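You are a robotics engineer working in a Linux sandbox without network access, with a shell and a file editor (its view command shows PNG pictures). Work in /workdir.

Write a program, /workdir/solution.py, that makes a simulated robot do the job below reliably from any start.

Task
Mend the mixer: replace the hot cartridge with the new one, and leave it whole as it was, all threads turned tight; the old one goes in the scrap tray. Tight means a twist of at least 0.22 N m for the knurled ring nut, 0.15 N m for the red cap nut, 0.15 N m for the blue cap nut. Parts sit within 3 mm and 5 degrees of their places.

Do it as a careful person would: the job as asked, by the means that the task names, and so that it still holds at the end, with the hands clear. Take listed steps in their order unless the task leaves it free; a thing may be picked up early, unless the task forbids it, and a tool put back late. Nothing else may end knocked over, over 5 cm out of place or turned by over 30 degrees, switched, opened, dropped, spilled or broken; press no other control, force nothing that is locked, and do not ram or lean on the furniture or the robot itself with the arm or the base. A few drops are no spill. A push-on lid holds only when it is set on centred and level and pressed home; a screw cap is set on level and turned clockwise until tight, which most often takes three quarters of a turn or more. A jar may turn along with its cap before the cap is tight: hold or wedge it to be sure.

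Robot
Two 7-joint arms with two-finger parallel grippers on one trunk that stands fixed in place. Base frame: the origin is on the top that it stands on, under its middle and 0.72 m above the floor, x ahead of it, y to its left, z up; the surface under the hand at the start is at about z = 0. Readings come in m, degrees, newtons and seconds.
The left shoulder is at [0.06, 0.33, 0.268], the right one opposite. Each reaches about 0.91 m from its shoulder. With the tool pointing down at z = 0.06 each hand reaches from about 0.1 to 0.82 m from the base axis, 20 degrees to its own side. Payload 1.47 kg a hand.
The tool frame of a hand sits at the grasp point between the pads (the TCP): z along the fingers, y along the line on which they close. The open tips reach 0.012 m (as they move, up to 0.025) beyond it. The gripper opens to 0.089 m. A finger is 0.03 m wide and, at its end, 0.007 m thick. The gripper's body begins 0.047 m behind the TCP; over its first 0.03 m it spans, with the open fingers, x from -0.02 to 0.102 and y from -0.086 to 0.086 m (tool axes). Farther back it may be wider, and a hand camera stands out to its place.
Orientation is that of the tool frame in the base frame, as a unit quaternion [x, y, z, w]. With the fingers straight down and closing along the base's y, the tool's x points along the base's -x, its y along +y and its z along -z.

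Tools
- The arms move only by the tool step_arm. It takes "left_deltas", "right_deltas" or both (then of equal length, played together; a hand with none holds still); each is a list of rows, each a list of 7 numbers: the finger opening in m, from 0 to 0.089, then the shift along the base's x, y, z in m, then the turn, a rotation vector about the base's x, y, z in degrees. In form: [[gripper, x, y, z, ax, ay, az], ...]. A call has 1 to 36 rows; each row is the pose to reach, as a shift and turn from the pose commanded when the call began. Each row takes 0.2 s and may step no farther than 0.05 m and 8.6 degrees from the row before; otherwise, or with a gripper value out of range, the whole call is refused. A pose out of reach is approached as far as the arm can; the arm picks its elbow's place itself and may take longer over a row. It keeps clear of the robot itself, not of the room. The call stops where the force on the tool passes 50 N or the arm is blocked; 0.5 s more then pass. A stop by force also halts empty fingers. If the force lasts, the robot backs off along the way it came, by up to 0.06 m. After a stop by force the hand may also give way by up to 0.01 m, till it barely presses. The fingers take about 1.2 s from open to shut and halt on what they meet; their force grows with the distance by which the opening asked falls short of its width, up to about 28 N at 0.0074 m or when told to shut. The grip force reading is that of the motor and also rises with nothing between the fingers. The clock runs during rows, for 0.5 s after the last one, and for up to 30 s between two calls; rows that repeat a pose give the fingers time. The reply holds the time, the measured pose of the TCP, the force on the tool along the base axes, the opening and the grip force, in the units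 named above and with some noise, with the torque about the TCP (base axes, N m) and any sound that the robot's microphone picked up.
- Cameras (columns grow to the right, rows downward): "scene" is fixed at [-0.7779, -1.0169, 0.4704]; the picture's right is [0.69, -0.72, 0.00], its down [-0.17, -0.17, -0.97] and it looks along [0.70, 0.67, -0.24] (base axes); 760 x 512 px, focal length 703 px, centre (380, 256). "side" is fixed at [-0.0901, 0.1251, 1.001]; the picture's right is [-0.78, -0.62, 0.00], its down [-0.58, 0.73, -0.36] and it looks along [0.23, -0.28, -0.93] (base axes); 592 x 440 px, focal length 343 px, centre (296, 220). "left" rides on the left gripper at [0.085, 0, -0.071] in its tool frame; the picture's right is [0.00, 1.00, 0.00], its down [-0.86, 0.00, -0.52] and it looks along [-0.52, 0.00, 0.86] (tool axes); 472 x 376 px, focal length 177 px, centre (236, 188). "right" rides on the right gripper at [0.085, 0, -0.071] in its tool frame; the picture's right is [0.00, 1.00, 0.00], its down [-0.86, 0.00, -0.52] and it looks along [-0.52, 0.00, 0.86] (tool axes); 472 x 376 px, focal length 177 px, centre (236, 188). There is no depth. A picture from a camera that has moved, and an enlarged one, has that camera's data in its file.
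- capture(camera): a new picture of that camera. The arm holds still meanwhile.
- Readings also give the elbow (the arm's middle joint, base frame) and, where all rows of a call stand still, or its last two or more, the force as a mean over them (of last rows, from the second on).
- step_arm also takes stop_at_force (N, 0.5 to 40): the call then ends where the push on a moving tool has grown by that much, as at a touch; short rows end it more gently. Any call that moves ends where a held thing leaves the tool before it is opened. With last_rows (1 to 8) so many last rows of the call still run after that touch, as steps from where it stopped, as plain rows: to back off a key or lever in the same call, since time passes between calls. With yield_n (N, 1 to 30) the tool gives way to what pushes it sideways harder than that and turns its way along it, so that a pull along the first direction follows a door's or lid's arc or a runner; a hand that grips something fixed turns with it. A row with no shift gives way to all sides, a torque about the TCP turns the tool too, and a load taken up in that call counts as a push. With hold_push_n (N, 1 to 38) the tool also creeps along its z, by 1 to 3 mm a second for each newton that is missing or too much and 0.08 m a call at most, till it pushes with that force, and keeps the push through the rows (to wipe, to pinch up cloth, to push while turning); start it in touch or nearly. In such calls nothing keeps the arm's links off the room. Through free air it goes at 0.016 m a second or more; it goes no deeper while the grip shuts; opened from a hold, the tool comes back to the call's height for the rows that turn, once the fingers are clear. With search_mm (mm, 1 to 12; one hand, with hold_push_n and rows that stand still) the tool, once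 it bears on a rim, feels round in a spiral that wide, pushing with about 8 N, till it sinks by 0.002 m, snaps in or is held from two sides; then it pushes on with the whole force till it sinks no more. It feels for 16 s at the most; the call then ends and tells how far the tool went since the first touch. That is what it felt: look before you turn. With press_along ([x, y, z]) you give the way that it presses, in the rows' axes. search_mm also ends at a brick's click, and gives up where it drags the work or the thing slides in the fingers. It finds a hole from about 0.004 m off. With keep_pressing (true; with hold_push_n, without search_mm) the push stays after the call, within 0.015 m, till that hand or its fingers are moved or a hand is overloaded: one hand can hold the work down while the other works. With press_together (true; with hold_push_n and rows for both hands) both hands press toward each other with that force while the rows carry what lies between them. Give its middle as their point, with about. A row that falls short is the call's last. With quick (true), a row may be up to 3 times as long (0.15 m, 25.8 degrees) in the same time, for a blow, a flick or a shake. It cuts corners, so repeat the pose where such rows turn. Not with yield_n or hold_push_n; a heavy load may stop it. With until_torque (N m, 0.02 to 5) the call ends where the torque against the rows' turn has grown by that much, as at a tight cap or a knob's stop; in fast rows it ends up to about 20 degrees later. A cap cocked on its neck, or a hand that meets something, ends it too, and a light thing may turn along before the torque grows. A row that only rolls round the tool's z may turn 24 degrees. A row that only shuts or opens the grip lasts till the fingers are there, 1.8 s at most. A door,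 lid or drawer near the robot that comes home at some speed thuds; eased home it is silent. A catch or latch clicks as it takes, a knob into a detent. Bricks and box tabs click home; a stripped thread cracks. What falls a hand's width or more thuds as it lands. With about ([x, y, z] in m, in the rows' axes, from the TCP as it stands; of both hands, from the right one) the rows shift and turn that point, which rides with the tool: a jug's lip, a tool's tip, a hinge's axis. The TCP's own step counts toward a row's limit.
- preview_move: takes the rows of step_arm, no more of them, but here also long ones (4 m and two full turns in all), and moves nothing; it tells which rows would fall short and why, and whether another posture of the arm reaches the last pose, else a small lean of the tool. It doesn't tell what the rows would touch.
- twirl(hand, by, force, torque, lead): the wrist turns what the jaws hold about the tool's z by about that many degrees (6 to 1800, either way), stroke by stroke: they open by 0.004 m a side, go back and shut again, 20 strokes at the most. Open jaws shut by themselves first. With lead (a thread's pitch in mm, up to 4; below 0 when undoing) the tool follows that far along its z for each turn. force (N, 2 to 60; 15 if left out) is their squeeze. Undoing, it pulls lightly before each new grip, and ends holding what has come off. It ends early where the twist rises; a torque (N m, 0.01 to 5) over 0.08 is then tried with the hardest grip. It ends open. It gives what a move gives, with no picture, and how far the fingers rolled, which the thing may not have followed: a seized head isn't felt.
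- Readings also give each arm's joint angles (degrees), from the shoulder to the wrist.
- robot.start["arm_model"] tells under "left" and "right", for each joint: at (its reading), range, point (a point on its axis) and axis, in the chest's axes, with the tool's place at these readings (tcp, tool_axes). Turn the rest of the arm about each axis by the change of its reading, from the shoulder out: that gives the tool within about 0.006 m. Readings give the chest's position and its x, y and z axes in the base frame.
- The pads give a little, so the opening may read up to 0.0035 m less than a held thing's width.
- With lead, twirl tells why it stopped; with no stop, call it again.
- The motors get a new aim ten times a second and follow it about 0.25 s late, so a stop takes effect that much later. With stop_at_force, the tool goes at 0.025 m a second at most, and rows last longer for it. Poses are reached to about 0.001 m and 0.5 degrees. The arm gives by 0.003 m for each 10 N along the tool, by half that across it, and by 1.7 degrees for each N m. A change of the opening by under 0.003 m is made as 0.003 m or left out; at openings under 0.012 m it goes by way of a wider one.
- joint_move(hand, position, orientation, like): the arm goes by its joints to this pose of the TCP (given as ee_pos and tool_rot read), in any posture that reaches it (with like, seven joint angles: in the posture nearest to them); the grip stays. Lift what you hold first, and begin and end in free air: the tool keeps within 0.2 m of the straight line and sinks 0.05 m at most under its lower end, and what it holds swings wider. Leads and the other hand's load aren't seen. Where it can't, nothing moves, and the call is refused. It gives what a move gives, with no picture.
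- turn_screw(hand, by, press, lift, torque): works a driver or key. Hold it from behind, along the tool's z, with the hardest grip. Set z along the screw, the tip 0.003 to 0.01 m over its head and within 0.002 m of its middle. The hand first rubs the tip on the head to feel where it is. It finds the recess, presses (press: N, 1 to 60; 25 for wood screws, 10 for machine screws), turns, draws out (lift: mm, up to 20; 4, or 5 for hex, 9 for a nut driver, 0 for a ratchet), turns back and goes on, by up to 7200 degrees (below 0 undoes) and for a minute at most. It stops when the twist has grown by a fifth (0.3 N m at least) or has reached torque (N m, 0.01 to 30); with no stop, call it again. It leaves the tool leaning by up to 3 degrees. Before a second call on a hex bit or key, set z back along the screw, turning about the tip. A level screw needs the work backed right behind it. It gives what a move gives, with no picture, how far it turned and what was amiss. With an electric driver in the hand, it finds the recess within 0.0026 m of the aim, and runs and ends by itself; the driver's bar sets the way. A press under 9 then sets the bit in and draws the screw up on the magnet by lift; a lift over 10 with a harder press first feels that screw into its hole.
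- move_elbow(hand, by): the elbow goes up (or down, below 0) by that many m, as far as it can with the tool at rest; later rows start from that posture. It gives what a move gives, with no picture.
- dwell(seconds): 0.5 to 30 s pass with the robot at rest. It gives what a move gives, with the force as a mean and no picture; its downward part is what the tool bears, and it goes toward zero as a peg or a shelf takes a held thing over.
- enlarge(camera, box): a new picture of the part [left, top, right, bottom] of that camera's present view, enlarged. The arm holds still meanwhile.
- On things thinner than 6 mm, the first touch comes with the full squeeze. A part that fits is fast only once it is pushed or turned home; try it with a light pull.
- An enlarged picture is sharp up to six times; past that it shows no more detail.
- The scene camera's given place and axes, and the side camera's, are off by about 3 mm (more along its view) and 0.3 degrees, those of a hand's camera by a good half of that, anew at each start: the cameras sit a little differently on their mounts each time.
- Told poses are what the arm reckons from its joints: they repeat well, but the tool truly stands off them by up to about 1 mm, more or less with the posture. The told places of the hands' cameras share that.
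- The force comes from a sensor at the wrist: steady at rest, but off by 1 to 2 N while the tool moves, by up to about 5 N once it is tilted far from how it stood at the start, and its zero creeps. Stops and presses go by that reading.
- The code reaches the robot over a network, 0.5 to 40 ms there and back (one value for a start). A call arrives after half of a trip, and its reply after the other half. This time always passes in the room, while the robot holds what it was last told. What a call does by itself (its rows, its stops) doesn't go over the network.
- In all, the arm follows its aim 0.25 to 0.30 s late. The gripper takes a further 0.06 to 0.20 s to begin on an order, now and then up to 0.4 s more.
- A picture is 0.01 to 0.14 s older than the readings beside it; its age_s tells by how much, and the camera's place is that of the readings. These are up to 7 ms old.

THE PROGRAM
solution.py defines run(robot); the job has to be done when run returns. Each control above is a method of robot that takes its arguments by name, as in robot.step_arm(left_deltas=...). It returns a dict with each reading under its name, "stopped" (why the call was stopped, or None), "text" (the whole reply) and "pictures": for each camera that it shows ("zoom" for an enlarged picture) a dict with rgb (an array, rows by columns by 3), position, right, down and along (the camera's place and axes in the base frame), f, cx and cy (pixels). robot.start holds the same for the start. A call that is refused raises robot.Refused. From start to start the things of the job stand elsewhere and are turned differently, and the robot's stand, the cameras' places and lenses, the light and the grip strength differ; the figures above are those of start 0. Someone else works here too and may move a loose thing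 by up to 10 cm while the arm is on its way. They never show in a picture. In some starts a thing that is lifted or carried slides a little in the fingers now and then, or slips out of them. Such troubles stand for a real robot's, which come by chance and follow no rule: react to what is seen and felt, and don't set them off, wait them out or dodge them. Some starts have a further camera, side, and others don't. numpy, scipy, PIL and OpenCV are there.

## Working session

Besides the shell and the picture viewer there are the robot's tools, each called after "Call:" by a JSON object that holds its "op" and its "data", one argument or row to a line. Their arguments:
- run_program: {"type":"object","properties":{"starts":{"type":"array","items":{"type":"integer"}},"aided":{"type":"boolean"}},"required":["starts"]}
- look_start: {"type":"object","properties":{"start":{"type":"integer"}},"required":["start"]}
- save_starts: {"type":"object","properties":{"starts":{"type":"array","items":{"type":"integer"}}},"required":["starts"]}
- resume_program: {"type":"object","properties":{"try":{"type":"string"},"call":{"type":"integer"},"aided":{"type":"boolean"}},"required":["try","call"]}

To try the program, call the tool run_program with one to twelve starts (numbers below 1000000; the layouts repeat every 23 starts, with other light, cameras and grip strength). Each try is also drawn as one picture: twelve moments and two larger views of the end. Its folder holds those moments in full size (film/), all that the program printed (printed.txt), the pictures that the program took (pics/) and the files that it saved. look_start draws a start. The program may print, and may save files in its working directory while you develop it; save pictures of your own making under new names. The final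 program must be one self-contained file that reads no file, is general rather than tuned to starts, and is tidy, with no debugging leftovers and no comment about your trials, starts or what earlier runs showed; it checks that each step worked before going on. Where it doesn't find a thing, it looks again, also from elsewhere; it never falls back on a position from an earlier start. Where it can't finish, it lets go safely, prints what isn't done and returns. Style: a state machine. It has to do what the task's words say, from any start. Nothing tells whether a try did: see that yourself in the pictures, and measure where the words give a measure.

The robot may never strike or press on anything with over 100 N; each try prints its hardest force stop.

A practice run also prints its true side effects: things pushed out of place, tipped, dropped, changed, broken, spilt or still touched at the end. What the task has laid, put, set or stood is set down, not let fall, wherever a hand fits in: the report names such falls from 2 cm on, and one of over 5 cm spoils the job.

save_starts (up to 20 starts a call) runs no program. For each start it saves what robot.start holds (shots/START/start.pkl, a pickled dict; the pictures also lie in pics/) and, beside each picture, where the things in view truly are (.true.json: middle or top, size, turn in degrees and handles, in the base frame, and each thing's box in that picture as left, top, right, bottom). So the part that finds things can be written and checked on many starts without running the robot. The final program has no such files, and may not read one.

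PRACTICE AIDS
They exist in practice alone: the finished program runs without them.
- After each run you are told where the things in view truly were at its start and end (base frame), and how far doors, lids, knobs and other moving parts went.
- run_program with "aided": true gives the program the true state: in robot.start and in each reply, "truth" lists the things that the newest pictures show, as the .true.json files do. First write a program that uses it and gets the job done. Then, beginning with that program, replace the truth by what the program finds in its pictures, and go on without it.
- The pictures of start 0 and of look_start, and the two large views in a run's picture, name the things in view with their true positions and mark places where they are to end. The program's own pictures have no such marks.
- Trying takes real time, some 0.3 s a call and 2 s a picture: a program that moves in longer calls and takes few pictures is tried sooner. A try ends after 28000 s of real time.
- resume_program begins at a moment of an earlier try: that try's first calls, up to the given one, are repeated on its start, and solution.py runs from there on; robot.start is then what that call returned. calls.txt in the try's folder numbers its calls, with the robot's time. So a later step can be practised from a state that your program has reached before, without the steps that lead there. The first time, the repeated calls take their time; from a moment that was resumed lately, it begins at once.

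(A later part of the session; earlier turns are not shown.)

```bash
cd /workdir && cat src/d_parts.py
```

```text
# ------------------------------------------------------------------------ the mixer and its parts


class Place(enum.Enum):
    SCREWED = "screwed on the valve"
    ON_VALVE = "on the valve"
    PROUD = "in the valve, but maybe not home"
    IN_HAND = "in the hand"
    ON_BENCH = "on the bench"
    IN_TRAY = "in the scrap tray"
    LOST = "lost from sight"


@dataclass(frozen=True)
class Reach:
    """How a hand gets at a part on a valve: leaning by tilt, from any side between two yaws."""
    tilt: float
    low: float
    high: float

    @property
    def middle(self):
        return (self.low + self.high) / 2


class Use(enum.IntEnum):
    """What a grip is good for, the best first."""
    FIT = enum.auto()       # putting the part on the valve
    STAND = enum.auto()     # standing it on its foot
    SHIFT = enum.auto()     # laying it where it is easier to get at
    FREE = enum.auto()      # the same, from a tight corner


@dataclass(frozen=True)
class Pick:
    """How a hand takes a part from the bench."""
    grip: Pose              # of the tool, in the part's frame
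    back: np.ndarray        # the way back from it
    slide: np.ndarray       # how the part is first drawn from under something
    width: float            # of the part between the fingers
    gape: float             # their opening on the way there
    use: Use

    @property
    def way(self):
        """The shifts of the tool that have to be clear."""
        return [self.back, self.back / 2] + [self.slide + self.back, self.slide] * bool(self.slide.any()) + [np.zeros(3)]


@dataclass(eq=False)
class Part:
    """A round part. Its own frame lies in the middle of its foot, with z along its axis."""
    name: str
    radius: float
    height: float
    seat: float             # the height of its foot when it is in place on the valve
    hold: float             # how far above its foot the fingers end when they hold it
    width: float            # its width there
    tight: float = 0.0      # the twist that its thread needs, in N m
    rod: float = 0.0        # how far a rod stands out from its axis, along its x
    over: float = 0.0       # the height that its foot must pass to come off the valve
    leeway: float = .008    # stopped higher than this over its seat, it has caught on an edge
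    place: Place = Place.ON_VALVE
    pose: Pose = None       # where it was last seen or put
    home: Pose = None       # where it sits in the whole mixer
    reach: Reach = None
    undone: float = 0.0     # how far it has been turned back from tight
    proud: float = 0.0      # how far over its seat it was felt to have stuck

    @property
    def middle(self):
        return self.pose.world(UP * self.height / 2)

    @property
    def loose(self):
        """Its pose when it lies on the valve without being screwed down."""
        return self.home.raised(THREAD_LENGTH if self.tight else self.proud)

    @property
    def lifted(self):
        """Its pose when it hangs just clear of the valve."""
        return self.home.raised(self.over + TRAVEL_ROOM - self.seat)

    @property
    def gape(self):
        """The opening with which the fingers pass round it."""
        return 2 * self.radius + .014

    @property
    def ease(self):
        """The opening with which they just clear it where they hold it."""
        return self.width + .009

    def grip(self, yaw, tilt):
        """The tool's pose in the part's frame."""
        return grip_pose(UP * (self.hold + FINGER_WIDTH / 2 * np.sin(np.radians(tilt))), yaw, tilt, self.width)

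    @property
    def steady(self):
        """How far it may lean when it is let go, and still settle on its foot."""
        return 30.0 if self.height < 2 * self.radius else 0.0

    @property
    def push_fit(self):
        return self.over == NECK_TOP

    @property
    def cupped(self):
        """Whether it looks alike both ways round, but for the mouth in its foot."""
        return bool(self.steady) and not self.rod

    def reversed(self, pose):
        """The same pose, end for end."""
        return pose.turned(pose.axes[:, 1] * 180, pose.world(UP * self.height / 2))

    def turning_grip(self, up, next_up, share, roll):
        """A grip for turning it from one side up to another: the hand lies between the two, by
        share, and the finger tips reach as deep as the bench lets them both before and after."""
        across = unit(np.cross(up, next_up))
        back = turn(across * np.degrees(np.arccos(up @ next_up)) * share) @ up
        axes = np.column_stack([np.cross(back, across), across, -back]) @ turn(UP * roll)
        floors = [self.hold if side[2] > .99 else TIP_ROOM + self.underside(side) for side in (up, next_up)]
        levels = floors + FINGER_WIDTH / 2 * np.abs(np.array([up, next_up]) @ axes[:, 0])
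        levels[1] += 2 * self.radius * max(0, -back @ next_up)
        tips = np.linalg.solve([up, next_up, across], vec(levels, 0))
        return Pose(tips + back * tip_reach(self.width), axes)

    def odd_grips(self, up):
        """All manner of grips, with their widths and costs, for lifting it with any side up from a tight corner."""
        sides = [side for side in (heading(bearing(up) + yaw) for yaw in range(0, 360, 15)) if abs(side @ up) < .55]
        holds = [(UP * z, 2 * self.radius if z < CARTRIDGE_BODY else self.width, side) for side in sides
                 for z in np.linspace(.005, self.height - .005, 2 + int(self.height / .012))]
        for sign in (-1, 1):
            holds += [(UP * self.height / 2, self.height, UP * sign)] * bool(abs(up[2]) < .7)
            holds += [(vec(x, 0, ROD_HEIGHT), 2 * ROD_RADIUS, vec(0, sign, 0)) for x in np.arange(.035, self.rod, .018)]
        for (middle, width, across), tilt, shift in product(holds, range(-60, 61, 12), (0, -.011, .011)):
            back = turn(across * tilt) @ unit(up - across * (up @ across))
            axes = np.column_stack([np.cross(back, across), across, -back])
            point = middle + axes[:, 0] * shift
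            corner = np.abs(up @ axes) @ vec(FINGER_WIDTH / 2, width / 2 + .01, 0)
            depth = min(.005, (point @ up - corner - self.underside(up) - LEAST_TIP_ROOM) / (back @ up))
            if depth > .002:
                cost = abs(shift) / 4 + (1 - back @ up) / 100 + abs(across @ up) / 100
                yield Pose(point + back * (tip_reach(width) - depth), axes), width, cost

    def underside(self, up):
        """The level of its lowest point, with some side up."""
        rims = (0, self.radius), (min(self.height, CARTRIDGE_BODY), self.radius), (self.height, self.width / 2)
        return min(height * up[2] - radius * length(up[:2]) for height, radius in rims)

    def skin(self, pose):
        """Points all over its wall."""
        heights = np.linspace(0, self.height, 7)
        radii = np.where(heights < CARTRIDGE_BODY, self.radius, self.width / 2)
        return pose.world(np.array([UP * height + heading(yaw) * radius
                                    for height, radius in zip(heights, radii) for yaw in range(0, 360, 20)]))

    def balls(self, pose):
        inset = min(self.radius, self.height / 2)
        count = int(np.ceil((self.height - 2 * inset) / self.radius)) + 1
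        balls = [(0, 0, z, self.radius + .002) for z in np.linspace(inset, self.height - inset, count)]
        balls += [(x, 0, self.height / 2, .005) for x in np.arange(self.rod, self.radius, -.008)]
        balls = np.array(balls)
        return np.column_stack([pose.world(balls[:, :3]), balls[:, 3]])

    def solids(self, pose):
        solids = [Cylinder(pose.at, pose.world(UP * self.height), self.width / 2)]
        if self.height > CARTRIDGE_BODY:
            solids += [Cylinder(pose.at, pose.world(UP * top), radius)
                       for top, radius in ((CARTRIDGE_BODY, self.radius), (SEAL_TOP, SEAL_RADIUS))]
        if self.rod:
            solids.append(Cylinder(*pose.world(np.array([[0, 0, ROD_HEIGHT], [self.rod, 0, ROD_HEIGHT]])), ROD_RADIUS))
        return solids


@dataclass(frozen=True)
class Load:
    part: Part
    pose: Pose      # of the part, in the tool's frame
    width: float    # where the fingers hold it
    gape: float     # the opening that lets it go


def standing(foot, yaw=0.0):
    return Pose(foot, turn(UP * yaw))


def laid(part, floor, side, yaw, lean):
    """A part that leans over a point on a floor, with its top toward yaw and one side of it up."""
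    axes = turn(UP * yaw) @ turn(vec(0, lean, 0)) @ turn(UP * (180 - bearing(side)))
    return Pose(floor - axes[:, 2] * (1, 1, 0) * part.height / 2 - UP * part.underside(axes[2]), axes)


def make_parts():
    return (Part("red cap nut", .012, .016, .098, .002, .024, over=STEM_TOP, tight=.15, leeway=.003, place=Place.SCREWED),
            Part("lever", .014, .018, .080, .003, .028, over=STEM_TOP, rod=.058),
            Part("shroud", .023, .036, .044, .011, .046, over=STEM_TOP),
            Part("ring nut", .019, .026, .045, .004, .038, over=STEM_TOP, tight=.22, place=Place.SCREWED),
            Part("old cartridge", .01, .078, .030, .05, .008, over=NECK_TOP),
            Part("new cartridge", .01, .078, .030, .05, .008, over=NECK_TOP, leeway=.0255, place=Place.ON_BENCH))


THREAD_LENGTH = .004
TIP_ROOM, LEAST_TIP_ROOM = .004, .0028      # between the finger tips and the bench
CARTRIDGE_BODY, SEAL_TOP, SEAL_RADIUS, PUSH_FIT = .037, .047, .007, .022
VALVE_SPACING = .15
ROD_HEIGHT, ROD_RADIUS = .009, .0035
CAP_TOP, STEM_TOP, NECK_TOP, FLANGE_TOP = .114, .108, .059, .044
PLATE_SIZE = vec(.14, .28, .008)


def mixer_solids(mixer):
    """The fixed bulk of the mixer. Its frame lies under the hot valve, with -y toward the cold one."""
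    middle, cold = -VALVE_SPACING / 2, mixer.world(vec(0, -VALVE_SPACING, 0))
    spout = mixer.world(np.array([[0, 0, .028], [.13, 0, .028], [.168, -.04, .028], [.168, -.1, .028],
                                  [.14, -.128, .028], [.088, -.128, .028]]) + vec(0, middle, 0))
    return [box(mixer.world(vec(0, middle, 0)), PLATE_SIZE * (1, 1, 2), bearing(mixer.axes[:, 0])),
            post(mixer.at, .024, FLANGE_TOP), post(cold, .024, .08), post(cold, .0145, CAP_TOP),
            Cylinder(cold + UP * .089, cold + mixer.axes @ vec(-.058, 0, .089), .004),
            Cylinder(mixer.at + UP * .028, cold + UP * .028, .012),
            Cylinder(spout[0], spout[0] + mixer.axes[:, 0] * .055, .015),
            *(Cylinder(a, b, .011) for a, b in zip(spout, spout[1:]))]


def neck_solid(mixer):
    return post(mixer.at, .015, NECK_TOP)


TRAY_SIZE, TRAY_FLOOR = vec(.10, .13, .03), .004


def tray_solids(tray):
    """The tray's floor and walls. Its frame lies under its middle, with y along its length."""
    yaw, (wide, long, high) = bearing(tray.axes[:, 0]), TRAY_SIZE
    return [box(tray.at, (wide, long, 2 * TRAY_FLOOR), yaw),
            *(box(tray.world(vec(side * wide / 2, 0, 0)), (.008, long, 2 * high), yaw) for side in (-1, 1)),
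            *(box(tray.world(vec(0, side * long / 2, 0)), (wide, .008, 2 * high), yaw) for side in (-1, 1))]


RACK_SIZE, CUP_PLACES, CUP_RADIUS, CUP_TOP = vec(.044, .148, .006), (-.05, 0, .05), .014, .018


def rack_solids(rack):
    """The rack's base and cups. Its frame lies under its middle, with y along its length."""
    return [box(rack.at, RACK_SIZE * (1, 1, 2), bearing(rack.axes[:, 0])),
            *(post(rack.world(vec(0, y, 0)), CUP_RADIUS, CUP_TOP) for y in CUP_PLACES)]


BENCH_EDGE = -.125      # on the robot's side, from the middle of the mixer


def bench_limits(mixer):
    """Bounds that keep the arms over the bench and off the walls round it."""
    middle = mixer.world(vec(0, -VALVE_SPACING / 2, 0))
    return [Block([(middle + mixer.axes @ edge, -(mixer.axes @ edge))])
            for edge in (vec(.545, 0, 0), vec(0, .71, 0), vec(0, -.8, 0))]


LEAFLET_WIDTH, LEAFLET_DEPTH, LEAFLET_HEIGHT, LEAFLET_LEAN = .42, .195, .265, .144
LEAFLET_PROP, LEAFLET_FOOT, LEAFLET_SPARE = .30, .002, .004


def leaflet_solids(foot):
    """The leaflet's panel and its prop. The frame lies in the middle of its lower edge, with x toward its back."""
    face, back = unit(vec(-LEAFLET_HEIGHT, 0, LEAFLET_LEAN)), vec(1, 0, 0)
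    solids = []
    for width, rear in ((LEAFLET_WIDTH, (face * -.004, -face)), (LEAFLET_PROP, (back * LEAFLET_DEPTH, back))):
        faces = [(np.zeros(3), face), (UP * LEAFLET_HEIGHT, UP), rear]
        faces += [(vec(0, side * width / 2, 0), vec(0, side, 0)) for side in (-1, 1)]
        solids.append(Block([(foot.world(point + way * LEAFLET_SPARE), foot.axes @ way) for point, way in faces]))
    return solids
```

```bash
cd /workdir && sed -n 1,400p src/g_mender.py
```

```text
# ---------------------------------------------------------------------------- the state machine

SAFE_HEIGHT = .40
UNSEEN = [Block([(UP * .3, UP), (vec(.15, 0, 0), vec(-1, 0, 0))]),
          *(Block([(edge, -edge)]) for edge in (vec(.61, 0, 0), vec(0, .56, 0), vec(0, -.65, 0)))]
BEHIND, ASIDE = vec(-160, 25, 0, 70, 0, 85), vec(-20, -30, 0, 110, 0, 100)     # joints 1 to 6 of an idle arm
HOVER = .05
ELBOW_ROOM = .04        # kept free round a part that is set aside
THREAD_TURN, MOST_TURN = 1260, 2880     # degrees that take a nut off its thread, as a rule and at the most
MOST_SETBACKS, MOST_STEPS = 16, 160     # in one job, and in all


class State(enum.Enum):
    SURVEY = enum.auto()
    NEXT_JOB = enum.auto()
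    GAUGE = enum.auto()
    UNSCREW = enum.auto()
    LIFT_OFF = enum.auto()
    SET_DOWN = enum.auto()
    SCRAP = enum.auto()
    PICK_UP = enum.auto()
    MAKE_ROOM = enum.auto()
    FIT = enum.auto()
    SEAT = enum.auto()
    TIGHTEN = enum.auto()
    ALIGN = enum.auto()
    SEARCH = enum.auto()
    RECOVER = enum.auto()
    WITHDRAW = enum.auto()
    DONE = enum.auto()


class Goal(enum.Enum):
    READY = "stand ready"
    GAUGED = "feel for"
    ASIDE = "take off"
    SCRAPPED = "scrap"
    MOVED = "clear away"
    FITTED = "fit"
    ALIGNED = "straighten"


def ready_pose(arm):
    """High over the bench, with a view of the half on the arm's side."""
    return Pose(vec(.25, -.25 * SIDE[arm.hand], SAFE_HEIGHT), attitude(0))


class Mender:
    """Works through a list of jobs. Each state is the method of that name and tells the next state."""

    def __init__(self, robot):
        self.rig = Rig(robot)
        self.eyes = Eyes(self.rig)
        self.parts = cap, lever, shroud, ring_nut, old, new = make_parts()
        self.jobs = [(Goal.READY, new), (Goal.GAUGED, cap),
                     *((Goal.ASIDE, part) for part in (cap, lever, shroud, ring_nut)), (Goal.SCRAPPED, old),
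                     *((Goal.FITTED, part) for part in (new, ring_nut, shroud, lever)),
                     (Goal.ALIGNED, lever), (Goal.FITTED, cap), (Goal.ALIGNED, lever)]
        self.worker = self.arm = self.rig.arms["right"]    # the arm for the valves, and the one now at work
        self.mixer = self.tray = self.work_zone = None
        self.setbacks = self.steps = 0
        self.bad_spots = []     # where, in this job, a part has been picked up or could not be put

    def run(self):
        state = State.SURVEY
        while state is not State.DONE:
            try:
                state = getattr(self, state.name.lower())()
            except Setback as setback:
                print(f"{state.name}: {setback}")
                self.setbacks += 1
                state = State.DONE if state is State.WITHDRAW else State.RECOVER
        for goal, part in self.jobs:
            print(f"Not done: {goal.value} the {part.name}, which is {part.place.value}.")
        if not self.jobs:
            print("The mixer is mended.")

    @property
    def goal(self):
        return self.jobs[0][0]

    @property
    def part(self):
        return self.jobs[0][1]

    def note(self, part, place, pose=None):
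        """Keeps track of where a part is, and of the room that it takes up there."""
        part.place, part.pose = place, pose or part.pose
        self.rig.solids[part.name] = [] if place in (Place.IN_HAND, Place.LOST) else part.solids(part.pose)

    def note_left_on_valve(self, part):
        """A cartridge may have stuck on its way, and a nut that was to come off may still hang on its thread."""
        if part.push_fit:
            self.note(part, Place.PROUD, part.home.raised(PUSH_FIT))
        else:
            self.note(part, Place.SCREWED if part.tight and self.goal is Goal.ASIDE else Place.ON_VALVE, part.loose)

    def place_mixer(self, mixer):
        self.mixer = mixer
        self.rig.solids.update(mixer=mixer_solids(mixer), neck=[neck_solid(mixer)], walls=bench_limits(mixer))
        for part in self.parts:
            part.home = mixer.carrying(standing(UP * part.seat, 180 if part.rod else 0))
        for part in self.parts[:-1]:
            self.note(part, part.place, part.home)

    def job_done(self):
        self.jobs.pop(0)
        self.setbacks, self.bad_spots = 0, []
        for arm in self.rig.arms.values():
            arm.shunned.clear()
        return State.NEXT_JOB

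    # States

    def survey(self):
        for arm in self.rig.arms.values():
            arm.go(Pose(vec(arm.aim.at[:2], SAFE_HEIGHT), arm.aim.axes))
        self.rig.solids["unseen"] = UNSEEN
        for arm in self.rig.arms.values():
            arm.travel(ready_pose(arm).moved(vec(.03, .05 * SIDE[arm.hand], 0) * self.setbacks))
            arm.stowed = False
        mixer, self.tray, leaflet, rack = self.eyes.survey()
        if not (mixer and self.tray and leaflet):
            raise Setback("the mixer, the tray and the leaflet are not all to be seen")
        self.rig.solids.update(unseen=[], tray=tray_solids(self.tray), leaflet=leaflet_solids(leaflet),
                               rack=rack_solids(rack) if rack else [])
        self.place_mixer(mixer)
        cap, new, middle = self.parts[0], self.parts[-1], mixer.world(vec(0, -VALVE_SPACING / 2, 0))
        near, self.worker = sorted(self.rig.arms.values(), key=lambda arm: length(shoulder(arm.hand) - middle))
        pose = best_of(self.eyes.spot(new, arm, arm.aim.at, .4) for arm in (near, self.worker)).sure
        self.note(new, Place.ON_BENCH if pose else Place.LOST, pose or standing(vec(.25, middle[1], 0)))
        self.engage(self.worker)
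        self.go_and_view(mixer.world(UP * CAP_TOP), .2)
        mixer = self.eyes.mixer(self.worker, mixer, cap)
        if not mixer:
            raise self.unseen("hot valve")
        self.place_mixer(mixer)
        self.plan_work()
        return State.NEXT_JOB

    def next_job(self):
        self.steps += 1
        if not self.jobs or self.steps > MOST_STEPS:
            return State.WITHDRAW
        goal, part = self.jobs[0]
        if part.place is Place.LOST:
            return State.SEARCH
        if part.place is Place.ON_BENCH:
            settled = goal is Goal.ASIDE or goal is Goal.READY and self.stands_ready(part)
            return self.job_done() if settled else State.PICK_UP
        if part.place is Place.IN_HAND:
            return State.SCRAP if goal is Goal.SCRAPPED else State.SET_DOWN
        if part.place is Place.IN_TRAY:
            return self.job_done()
        if part.place is Place.PROUD:
            return State.SEAT
        if goal is Goal.GAUGED:
            return State.GAUGE
        if goal is Goal.ALIGNED:
            return State.ALIGN
        if goal is Goal.FITTED and part.tight and part.place is Place.ON_VALVE:
            return State.TIGHTEN
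        return State.UNSCREW if part.place is Place.SCREWED else State.LIFT_OFF

    def gauge(self):
        """Finds the valve by touch, which is finer than by sight, and corrects the camera by that."""
        cap, arm = self.part, self.worker
        self.come_to_valve(cap)
        self.feel_axis(cap)
        arm.let_go(cap.ease)
        self.back_off(cap)
        error = (cap.home.at - self.mixer.at) * (1, 1, 0)
        self.eyes.correct(arm, error)
        self.place_mixer(self.mixer.moved(error))
        self.plan_work()
        return self.job_done()

    def unscrew(self):
        part, reach = self.part, self.part.reach
        self.come_to_valve(part)
        if not part.undone:
            self.feel_axis(part)
        if part.undone > MOST_TURN:
            raise Setback(f"the {part.name} does not come off its thread")
        for _ in range(int(np.ceil(max(150, THREAD_TURN - part.undone) / (reach.high - reach.low)))):
            self.regrip(part, reach.low)
            self.turn(part, reach.high)
            part.undone += reach.high - reach.low
        return State.LIFT_OFF

    def lift_off(self):
        part, arm = self.part, self.worker
        self.come_to_valve(part)
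        self.regrip(part, part.reach.middle, part.loose)
        start, rise = arm.aim, part.lifted.at - part.loose.at
        if part.place is Place.SCREWED and arm.glide(start.raised(.006), .002, stop_at_force=6):
            arm.let_go(part.ease)
            return State.UNSCREW
        arm.load = Load(part, start.inverse().carrying(part.loose), part.width, part.gape)
        part.proud = 0.0
        self.note(part, Place.IN_HAND)
        if not arm.work(UP * .005, lambda gain, push: gain > .002 and push < 3):
            arm.let_go(part.ease)
            self.note_left_on_valve(part)
            raise Setback(f"the {part.name} sits fast")
        arm.go(start.moved(rise), .008)
        return State.NEXT_JOB

    def set_down(self):
        part = self.part
        self.park()
        self.look_at(part)
        return self.job_done() if self.goal is Goal.MOVED else State.NEXT_JOB

    def scrap(self):
        part, arm = self.part, self.arm
        self.go_and_view(self.tray.at, .3)
        tray = self.eyes.tray(arm, self.tray)
        if not tray:
            raise self.unseen("tray")
        self.tray, self.rig.solids["tray"] = tray, tray_solids(tray)
        side = arm.load.pose.inverse().axes[:, 0] * (1, 1, 0)
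        beds = [laid(part, self.tray.world(UP * TRAY_FLOOR) - heading(yaw) * shift, side, yaw, lean)
                for lean in (75, 68, 60, 52, 45, 0) for yaw in range(0, 360, 15) for shift in (0, .007, .014)]
        beds = [bed for bed in beds if np.all(np.abs(self.tray.local(bed.at))[:2] < TRAY_SIZE[:2] / 2 - .02)]
        best = arm.easiest([self.way_down(arm, bed) for bed in beds], arm.load.width + .009,
                           costs=np.array([bed.axes[2, 2] / 40 for bed in beds]))
        if best is None:
            return State.SET_DOWN
        self.put(beds[best])
        self.note(part, Place.IN_TRAY, beds[best])
        arm.go(arm.aim.raised(HOVER + TRAY_SIZE[2]))
        self.go_and_view(tray.at, .22)
        if not self.eyes.in_tray(part, arm, tray):
            self.note(part, Place.LOST)
            raise self.unseen(part.name)
        return State.NEXT_JOB

    def pick_up(self):
        part = self.part
        arm = self.picker(part)
        if not arm:
            return State.MAKE_ROOM
        self.engage(arm)
        self.look_at(part)
        pick = self.plan_pick(part, arm, part.pose)
        if not pick:
            return State.NEXT_JOB
        pose = part.pose.carrying(pick.grip)
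        arm.set_grip(pick.gape)
        with arm.attempt(pose):
            arm.travel(pose.moved(pick.back))
            if not self.eyes.still_there(part, arm):
                self.eyes.doubts.append((part, part.middle))
                raise Setback(f"the {part.name} is not where it was seen")
            if arm.feel_toward(pose, force=5) > .003:
                raise Setback(f"the fingers met something on their way to the {part.name}")
            arm.set_grip(0)
            if not arm.holds(pick.width):
                self.eyes.doubts.append((part, part.middle))
                raise Setback(f"the fingers did not close on the {part.name}")
        arm.load = Load(part, pick.grip.inverse(), pick.width, pick.gape)
        self.eyes.doubts.clear()
        self.bad_spots.append((part.middle, .035))
        self.note(part, Place.IN_HAND)
        if pick.slide.any():
            arm.go(pose.moved(pick.slide), .004)
        arm.go(pose.moved(pick.slide + pick.back), .01)
        return State.FIT if self.goal is Goal.FITTED and pick.use is Use.FIT else State.NEXT_JOB

    def make_room(self):
        """Has a neighbour that keeps the hands from a part cleared away."""
        part = self.part
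        for other in self.neighbours(part):
            solids = self.rig.solids.pop(other.name)
            helps = self.picker(part)
            self.rig.solids[other.name] = solids
            if helps and self.picker(other):
                self.jobs.insert(0, (Goal.MOVED, other))
                return State.NEXT_JOB
        for arm in self.rig.arms.values():
            arm.shunned.clear()
        self.note(part, Place.LOST)
        raise Setback(f"neither hand gets at the {part.name}")

    def fit(self):
        part, arm = self.part, self.worker
        grip = part.grip(part.reach.middle, part.reach.tilt)
        arm.load = Load(part, grip.inverse(), part.width, part.gape)
        seated = part.loose.carrying(grip)
        arm.travel(part.lifted.carrying(grip))
        for _ in range(4):
            if arm.feel_toward(seated.raised(-.003)) < .003 + part.leeway:
                break
            arm.play([(arm.aim, 0)] * 2, hold_push_n=8, search_mm=4, press_along=(-UP).tolist())
            seated = Pose(vec(arm.pose.at[:2], seated.at[2]), seated.axes)
        else:
            arm.go(Pose(vec(arm.aim.at[:2], part.lifted.carrying(grip).at[2]), arm.aim.axes), .008)
            raise Setback(f"the {part.name} does not go onto its seat")
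        if not part.tight:
            self.press_down(seated, 6)
        arm.let_go(part.ease)
        self.note(part, Place.PROUD if part.push_fit else Place.ON_VALVE, part.home)
        if part.tight:
            return State.TIGHTEN
        self.back_off(part)
        return State.SEAT if part.push_fit else self.job_done()

    def seat(self):
        """Pushes on the stem of a cartridge with the shut fingers, and feels that it is down at its height."""
        part, arm = self.part, self.worker
        self.engage(arm)
        home = part.home.carrying(grip_pose(UP * part.height, part.reach.middle, part.reach.tilt, 0))
        hover = home.raised(PUSH_FIT + TRAVEL_ROOM)
        arm.travel(hover)
        arm.set_grip(0)
        there = arm.feel_toward(home.raised(-.007)) > .003
        seated = there and self.press_down(home, 25)
        part.proud = 0.0 if seated or not there else arm.pose.at[2] - home.at[2]
        self.note(part, Place.ON_VALVE if there else Place.LOST, part.loose)
        arm.go(hover)
        arm.set_grip(part.ease)
        if not seated:
            raise Setback(f"the {part.name} is not home in the valve")
        return self.job_done() if self.goal is Goal.FITTED else State.LIFT_OFF

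    def tighten(self):
        part = self.part
        self.come_to_valve(part)
        part.undone = min(part.undone, THREAD_TURN)
        tight = self.screw_home(part)
        self.worker.let_go(part.ease)
        self.note(part, Place.SCREWED)
        self.back_off(part)
        if not tight or part.undone > .6 * THREAD_TURN:
            part.undone = THREAD_TURN
            raise Setback(f"the {part.name} has not run home on its thread")
        part.undone = 0.0
        return self.job_done()

    def align(self):
        lever, cap = self.part, self.parts[0]
        for attempt in range(5):
            self.go_and_view(lever.home.world(vec(lever.rod / 3, 0, ROD_HEIGHT)), .2)
            yaw = self.eyes.rod_yaw(lever, self.worker)
            if yaw is None:
                raise self.unseen("rod of the lever")
            askew = wrap(yaw - bearing(lever.home.axes[:, 0]))
            if abs(askew) < (3.5 if cap.place is Place.SCREWED else 2):
                if attempt and cap.place is Place.SCREWED:
                    self.note(cap, Place.ON_VALVE)
                    self.jobs.append((Goal.FITTED, cap))
                return self.job_done()
            self.come_to_valve(lever)
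            self.regrip(lever, lever.reach.middle)
            self.turn(lever, lever.reach.middle - np.clip(askew, -15, 15))
            self.worker.let_go(lever.ease)
            self.back_off(lever)
        raise Setback("the lever does not stay straight")

    def search(self):
        """Looks for a lost part: near where it was last, and then all over the bench."""
        part = self.part
        last = vec(part.pose.at[:2], 0)
        near = [last + heading(yaw) * shift for shift in (0, .15) for yaw in range(0, 360 if shift else 1, 90)]
        far = [self.mixer.world(vec(x, y - VALVE_SPACING / 2, 0)) for x in (0, .22, .44) for y in np.linspace(-.54, .54, 5)]
        far.sort(key=lambda point: length(point - last))
        best = best_of([])
        for points, arm in product((near, far), (self.arm, self.arm.other)):
            if best.score < LIKELY:
                self.engage(arm)
                for point in points:
                    if best.score < CERTAIN:
                        best = best_of([best, self.look_for(part, point, .16)])
        if best.sure:
            self.note(part, self.place_of(best.pose), best.pose)
            for other in self.neighbours(part):
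                self.note(other, other.place, self.look_for(other, other.middle, .08).sure)
            return State.NEXT_JOB
        if not self.eyes.doubts:
            self.setbacks = MOST_SETBACKS
        self.eyes.doubts.clear()
        raise Setback(f"the {part.name} is nowhere to be seen")

    def recover(self):
        arm = self.arm
        if self.work_zone is None:
            return State.SURVEY if self.setbacks <= 2 else State.DONE
        if arm.load and not arm.holds(arm.load.width):
            part, last = arm.load.part, arm.pose.carrying(arm.load.pose)
            arm.let_go(arm.load.gape)
            self.note(part, Place.LOST, last)
            if length((last.at - part.home.at)[:2]) < .006:
                self.note_left_on_valve(part)
        elif not arm.load:
            arm.set_grip(max(arm.grip, self.part.gape))
        if self.setbacks > MOST_SETBACKS:
            return State.WITHDRAW
        self.rise(arm)
        return State.NEXT_JOB
```

```bash
cd /workdir && sed -n 400,760p src/g_mender.py
```

```text
        return State.NEXT_JOB

    def withdraw(self):
        arm = self.arm
        if arm.load:
            self.park()
        self.rise(arm)
        arm.travel(ready_pose(arm))
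        return State.DONE

    # Choosing arms, grips and places

    def engage(self, arm):
        """Sets an arm to work, with the other one out of its way."""
        self.arm, idle = arm, arm.other
        if not idle.stowed:
            idle.travel(ready_pose(idle))
            idle.take_posture(vec(ASIDE if idle is self.worker else BEHIND, np.clip(idle.posture[6], -120, 120)))
            idle.stowed = True
        if arm.stowed:
            arm.stowed = False
            arm.travel(ready_pose(arm))

    def finisher(self):
        """The arm that takes the part to where the job wants it."""
        if self.goal is not Goal.SCRAPPED:
            return self.worker
        return min(self.rig.arms.values(), key=lambda arm: length(shoulder(arm.hand) - self.tray.at))

    def picker(self, part):
        """The arm that takes a part from the bench, or None."""
        finisher = self.finisher()
        return next((arm for uses in ([Use.FIT, Use.STAND], [Use.SHIFT], [Use.FREE]) for arm in (finisher, finisher.other)
                     if self.plan_pick(part, arm, part.pose, uses) and self.view(arm, part.middle, .2)), None)

    def neighbours(self, part):
        """The other parts that lie on the bench near a part, the nearest first."""
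        others = {length(other.pose.at - part.pose.at): other for other in self.parts
                  if other is not part and other.place is Place.ON_BENCH}
        return [others[distance] for distance in sorted(others) if distance < .15]

    def place_of(self, pose):
        inside = np.all(np.abs(self.tray.local(pose.at))[:2] < TRAY_SIZE[:2] / 2)
        return Place.IN_TRAY if inside and self.goal is Goal.SCRAPPED else Place.ON_BENCH

    def plan_reach(self, part):
        """The widest swing that the hand has round a part on a valve, at the least tilt that will do."""
        yaws = np.arange(0, 360, 5.0)
        wanted = 100 if part.tight else 30 if part.rod else 15
        self.rig.solids["rod"] = part.solids(part.home)[1:] if part.rod else []
        reaches = []
        for tilt in (0, 6, 12, 18, 21, 24):
            ways = [[pose.carrying(part.grip(yaw, tilt)) for pose in (part.home, part.lifted)] for yaw in yaws]
            slack = np.min([self.worker.slack_along(ways, opening, ignore=[part.name for part in self.parts])[0]
                            for opening in (part.width, part.ease)], axis=0)
            blocked = np.flatnonzero(np.tile(slack < .0015, 2))
            widest = np.argmax(np.diff(blocked))
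            low, high = 5.0 * (blocked[widest] + 1), 5.0 * (blocked[widest + 1] - 1)
            surplus = max(0, high - low - wanted) / 2
            if high >= low:
                reaches.append(Reach(tilt, low + surplus, high - surplus))
        del self.rig.solids["rod"]
        best = max(reaches, key=lambda reach: reach.high - reach.low - reach.tilt * .6, default=None)
        if best is None or part.tight and best.high - best.low < 20:
            raise Setback(f"the hand has no room at the {part.name}")
        return best

    def grips(self, part, pose, use):
        """The grips on a part that are good for a use, each with the part's width there and its cost."""
        yaws, up = np.arange(0, 360, 10.0), pose.axes[2]
        if use is Use.FREE:
            return list(part.odd_grips(up))
        if up[2] > .999 and use is Use.FIT:
            return [(part.grip(yaw, part.reach.tilt), part.width, 0) for yaw in ([part.reach.middle] if part.rod else yaws)]
        if up[2] > .7:
            return [(part.grip(yaw, tilt), part.width, tilt / 10000) for yaw in yaws for tilt in (0, 20, 40)
                    if use is Use.STAND]
        if use is Use.FIT or use is Use.STAND and up[2] < -.7:
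            return []
        if up[2] < -.7:
            return [(part.turning_grip(up, heading(yaw), .5, roll), part.width, 0) for yaw in yaws for roll in (0, 180)]
        next_up = turn(unit(np.cross(UP, up)) * part.steady) @ UP
        shares = (.5, .4, .3, .2, 0, -.2, -.25, -.3, -.35, -.45)
        shares = shares[2:] if use is Use.SHIFT else shares[:4 if part.steady else 2]
        holds = [part] if use is Use.STAND else [part, replace(part, hold=.004, width=2 * part.radius)]
        return [(hold.turning_grip(up, next_up, share, roll), hold.width, rank / 500)
                for hold in holds for rank, share in enumerate(shares) for roll in (0, 180)]

    def plan_pick(self, part, arm, pose, uses=tuple(Use)):
        """How an arm takes a part from the bench, with a grip for the best use that there is room for."""
        for use in uses:
            grips = self.grips(part, pose, use) if use is not Use.FIT or arm is self.worker else []
            slides = self.slides(part, pose) if use is Use.FREE else [np.zeros(3)]
            for slide, width in product(slides, sorted({width for _, width, _ in grips})):
                gape = width + .008 if use is Use.FREE else part.gape
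                picks = [(Pick(grip, back, slide, width, gape, use), cost) for grip, held, cost in grips
                         if held == width for back in (UP * HOVER, pose.carrying(grip).axes[:, 2] * -HOVER)]
                picks = list(compress(picks, self.comes_free(part, pose.moved(slide), [pick.back for pick, _ in picks])))
                ways = [[pose.carrying(pick.grip).moved(shift) for shift in pick.way] for pick, _ in picks]
                best = arm.easiest(ways, gape, costs=np.array([cost for _, cost in picks])) if picks else None
                if best is not None:
                    return picks[best][0]
        return None

    def comes_free(self, part, pose, shifts):
        """Along which of the shifts a part gets away from what stands by it."""
        balls = part.balls(pose)
        steps = np.pad(shifts, ((0, 0), (0, 1)))[:, None, None] * np.linspace(.1, 1, 10)[:, None, None]
        ways = (balls + steps).reshape(len(shifts), -1, 4)
        return np.all([gap(ways, [solid]) > min(gap(balls, [solid]), 0) - .003
                       for name, solids in self.rig.solids.items() if name != part.name for solid in solids], axis=0)

    def slides(self, part, pose):
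        """No shift at all, and the shortest level ones after which a part can be lifted straight up."""
        shifts = [heading(yaw) * far for far in (.015, .03, .05, .075) for yaw in range(0, 360, 30)]
        return [np.zeros(3)] + [shift for shift in compress(shifts, self.comes_free(part, pose, shifts))
                                if self.comes_free(part, pose.moved(shift), [UP * HOVER])][:4]

    def plan_work(self):
        """Plans the reach to each part on the valve, and the room that the working hand sweeps there."""
        for part in self.parts:
            part.reach = self.plan_reach(part)
        poses = [pose.carrying(part.grip(yaw, part.reach.tilt)) for part in self.parts
                 for pose in (part.home, part.lifted) for yaw in np.linspace(part.reach.low, part.reach.high, 5)]
        frames = link_frames(self.worker.hand, solve_postures(self.worker.hand, poses)[0])
        hand = np.vstack([finger_balls(.05)[::4], palm_balls(.05)])
        balls = np.concatenate([placed(hand, *frames[-1]), arm_balls(self.worker.hand, frames, (4, 5))], axis=1)
        self.work_zone = Balls(balls.reshape(-1, 4))

    def out_of_the_way(self, part, pose):
        return gap(part.balls(pose), [self.work_zone]) > TRAVEL_ROOM + .01

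    def stands_ready(self, part):
        """Whether a part stands out of the way of the work, and where the working hand can take it."""
        return self.out_of_the_way(part, part.pose) and self.plan_pick(part, self.worker, part.pose, [Use.FIT])

    def way_down(self, arm, pose):
        """The poses of the tool that lower the held part to a pose."""
        tool = pose.carrying(arm.load.pose.inverse())
        return [tool.raised(HOVER), tool.raised(HOVER / 2), tool]

    def plan_spot(self, part):
        """A free place on the bench for the held part, from which it can be taken on: how to put it
        there, on its foot if the grip allows, and how it will then rest."""
        arm, finisher = self.arm, self.finisher()
        spots = self.eyes.bare_spots()
        balls = np.column_stack([spots + UP * .01, np.full(len(spots), ELBOW_ROOM + part.radius)])[:, None, :]
        things = [solid for name, solids in self.rig.solids.items() if name != "table" for solid in solids]
        room = gap(balls, things)
        costs = length(spots - self.mixer.at) + length(spots - vec(arm.aim.at[:2], 0)) - 4 * np.minimum(room, ELBOW_ROOM)
        costs += sum(length((spots - point)[:, :2]) < reach for point, reach in self.bad_spots)
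        spots = spots[room > 0][np.argsort(costs[room > 0])]
        grip, gape = arm.load.pose.inverse(), arm.load.gape
        side = grip.axes @ (vec(0, 0, -1) if abs(grip.axes[2, 2]) < .99 else vec(1, 0, 0))
        for lean in (0, part.steady, 90, 180):
            use = Use.FIT if finisher is self.worker and lean < 45 else Use.STAND if lean <= 90 else Use.SHIFT
            tool = laid(part, np.zeros(3), side, 0, lean).carrying(grip)
            if tool.axes[2, 2] > -.25 or placed(finger_balls(gape), *stacked([tool]))[0, :, 2].min() < .0045:
                continue
            for spot, yaws in product(spots[::2], np.split(np.arange(0, 360, 15), 4 if lean == 90 else 1)):
                poses = [laid(part, spot, side, yaw, lean) for yaw in yaws]
                poses = [pose for pose in poses if self.out_of_the_way(part, pose)]
                ways = [self.way_down(arm, pose) for pose in poses]
                best = arm.easiest(ways, gape, roomy=True) if ways else None
                if best is None:
                    continue
                rest = poses[best] if lean > 45 else standing(spot, bearing(poses[best].axes[:, 0]))
                if self.plan_pick(part, finisher, rest, [use]):
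                    return poses[best], rest
        raise Setback(f"there is no free place for the {part.name}")

    # Looking

    def view(self, arm, point, distance, sides=tuple(product(range(0, 360, 20), (0, 25, 50)))):
        """A pose with the hand's camera on one of the sides (yaw, slant) of a point, or None.

        It is as nearly straight over the point as there is room for.
        """
        for far in (distance, distance + .1):
            poses = [view_pose(point, yaw, slant, far) for yaw, slant in sides]
            best = arm.easiest([[pose] for pose in poses], arm.opening, roomy=True,
                               costs=np.array([slant / 2000 for _, slant in sides]))
            if best is not None:
                return poses[best]
        return None

    def go_and_view(self, point, distance):
        pose = self.view(self.arm, point, distance)
        if not pose:
            raise Setback("the camera does not get there")
        with self.arm.attempt(pose):
            self.arm.travel(pose)

    def look_for(self, part, point, reach):
        """The best sighting of a part within reach of a point, if the camera gets there."""
        try:
            self.go_and_view(point, .3)
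        except Setback:
            return best_of([])
        return self.eyes.spot(part, self.arm, point, reach)

    def unseen(self, name):
        """The setback of not seeing a thing. The next look will be from elsewhere."""
        self.arm.shunned.append(self.arm.aim)
        return Setback(f"the {name} is not to be seen")

    def look_at(self, part):
        """Makes sure just how a part stands."""
        self.go_and_view(part.middle, .2)
        pose = self.eyes.locate(part, self.arm, part.middle).sure
        self.note(part, self.place_of(pose) if pose else Place.LOST, pose)
        if not pose:
            self.eyes.doubts.append((part, part.middle))
            raise self.unseen(part.name)
        if part.cupped and abs(pose.axes[2, 2]) < .7:
            self.look_at_end(part)

    def look_at_end(self, part):
        """Makes sure which way round a lying part is, if the camera gets a clear view of an end."""
        sides = [(bearing(part.pose.axes[:, 2]) + end + off, 50) for end in (0, 180) for off in (0, -15, 15, -30, 30)]
        screens = [solid for name, solids in self.rig.solids.items() if name != part.name for solid in solids]
        sides = [(yaw, slant) for yaw, slant in sides
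                 if in_sight(part.middle[None], view_pose(part.middle, yaw, slant, .2).world(CAMERA_MOUNT), screens)]
        pose = sides and self.view(self.arm, part.middle, .2, sides)
        if pose:
            with self.arm.attempt(pose):
                self.arm.travel(pose)
            self.note(part, part.place, self.eyes.end_on(part, self.arm))

    # Handling

    def put(self, pose):
        """Lowers the held part to a pose until the bench bears it, and lets go."""
        arm, part = self.arm, self.arm.load.part
        hover, _, down = self.way_down(arm, pose)
        with arm.attempt(down):
            arm.travel(hover)
            if arm.feel_toward(down.raised(-.008)) > .008 + .02:
                raise Setback(f"something is in the way of the {part.name}")
        arm.let_go(arm.load.gape)

    def park(self):
        part = self.arm.load.part
        pose, rest = self.plan_spot(part)
        self.bad_spots.append((pose.at, .07))
        self.put(pose)
        self.bad_spots.pop()
        self.note(part, Place.ON_BENCH, rest)
        self.back_off(part)

    def back_off(self, part):
        """Takes the open fingers straight up, clear of a part."""
        top = self.over_valve(part) if part.place is not Place.ON_BENCH else self.arm.aim.at[2] + HOVER
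        if self.arm.glide(Pose(vec(self.arm.aim.at[:2], top), self.arm.aim.axes)):
            raise Setback(f"the hand met something over the {part.name}")

    def over_valve(self, part):
        return part.lifted.carrying(part.grip(0, part.reach.tilt)).at[2]

    def rise(self, arm):
        """Takes a hand that is low among things straight up, as far as there is room for it."""
        for _ in range(8):
            here, above = ([[arm.aim.raised(height)]] for height in (0, .015))
            if arm.slack_along(here, arm.opening, room=TRAVEL_ROOM)[0][0] >= 0:
                return
            if arm.slack_along(above, arm.opening, ignore=[part.name for part in self.parts])[0][0] < -.004:
                return
            arm.glide(above[0][0], .008)

    def come_to_valve(self, part):
        """Brings the open fingers down round a part on a valve, unless they are there."""
        self.engage(self.worker)
        arm, grip = self.worker, part.grip(part.reach.middle, part.reach.tilt)
        if length(part.home.local(arm.aim.world(UP * tip_reach(part.width))) - UP * part.hold) < .016:
            return
        arm.set_grip(part.ease + .004)
        arm.travel(part.lifted.carrying(grip))
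        if arm.feel_toward(part.loose.carrying(grip), force=5) > .003:
            raise Setback(f"the fingers met something on their way to the {part.name}")

    def arc(self, part, yaw, pose):
        """The tool's poses on the way round a part on a valve, from where the hand is to a yaw."""
        now = bearing(part.home.axes.T @ self.worker.aim.axes[:, 1]) + 90
        now = part.reach.middle + wrap(now - part.reach.middle)
        count = max(1, int(np.ceil(abs(yaw - now) / (ROW_TURN - .4))))
        return [pose.carrying(part.grip(y, part.reach.tilt)) for y in np.linspace(now, yaw, count + 1)[1:]]

    def go_round(self, part, yaw, pose, then=()):
        """Opens the fingers and takes them round a part on a valve, and then to further openings."""
        arm, opening = self.worker, max(self.worker.grip, part.ease)
        arc = self.arc(part, yaw, pose)
        steps = [(pose, opening) for pose in [arm.aim] + arc + arc[-1:]] + [(arc[-1], last) for last in then]
        if arm.play(steps, about=part.home.at + UP * part.hold):
            raise Setback(f"the hand met something at the {part.name}")

    def regrip(self, part, yaw, pose=None):
        """Takes hold of a part on a valve anew, from the side of yaw."""
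        self.go_round(part, yaw, pose or part.home, then=[0])
        if not self.worker.holds(part.width):
            if part.place is Place.ON_VALVE and self.worker.opening < part.width:
                self.note(part, Place.LOST)
            raise Setback(f"the fingers did not close on the {part.name}")

    def turn(self, part, yaw, **options):
        """Turns the part that the fingers hold on a valve. Tells why it stopped, or None."""
        arc = self.arc(part, yaw, part.home)
        return self.worker.play([(pose, 0) for pose in arc + arc[-1:]], about=part.home.at + UP * part.hold,
                                **options)

    def feel_axis(self, part):
        """Finds the valve's axis: from whatever side the fingers grip a nut, it lies midway between them."""
        arm = self.worker
        for _ in range(4):
            normals, offsets = [], []
            for yaw in (part.reach.high, part.reach.low):
                self.go_round(part, yaw, part.home, then=[0])
                if abs(arm.opening - part.width) > .007:
                    raise Setback(f"the fingers did not close on the {part.name}")
                normals.append(arm.pose.axes[:2, 1])
                offsets.append((arm.pose.world(UP * tip_reach(part.width)) - part.home.at) @ arm.pose.axes[:, 1])
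            shift = vec(np.linalg.solve(normals, offsets), 0)
            for other in self.parts:
                if other.seat <= part.seat:
                    other.home = other.home.moved(shift)
            if length(shift) < .0007:
                return

    def press_down(self, pose, force):
        """Pushes what is on the valve down. Tells whether the hand has come to a pose, and bears there with a force."""
        arm, level = self.worker, pose.at[2] + .002
        return arm.work(UP * -.004, lambda gain, push: gain < .0008 and push > force and arm.pose.at[2] < level)

    def screw_home(self, part):
        """Turns a nut clockwise until it bears well over the twist it needs. Tells whether it does."""
        reach, last = part.reach, 0.0
        while part.undone > -540:
            self.regrip(part, reach.high)
            part.undone -= reach.high - reach.low
            if self.turn(part, reach.low, until_torque=part.tight):
                twist = self.wrench(part, part.tight * 1.5 + .03)
                if twist >= part.tight * 1.5 + .03 or min(twist, last) >= part.tight * 1.15:
                    return True
                last = twist
        return False

    def wrench(self, part, enough):
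        """Takes a new grip on a nut and turns it little by little. Tells the greatest twist it bore."""
        arm, most = self.worker, 0.0
        self.go_round(part, part.reach.high, part.home)
        rest = arm.twist(part.home.at)
        self.regrip(part, part.reach.high)
        for yaw in np.arange(part.reach.high - 3, part.reach.low, -3):
            self.turn(part, yaw)
            most = max(most, arm.twist(part.home.at) - rest)
            if most >= enough:
                break
        return most


def run(robot):
    Mender(robot).run()
```

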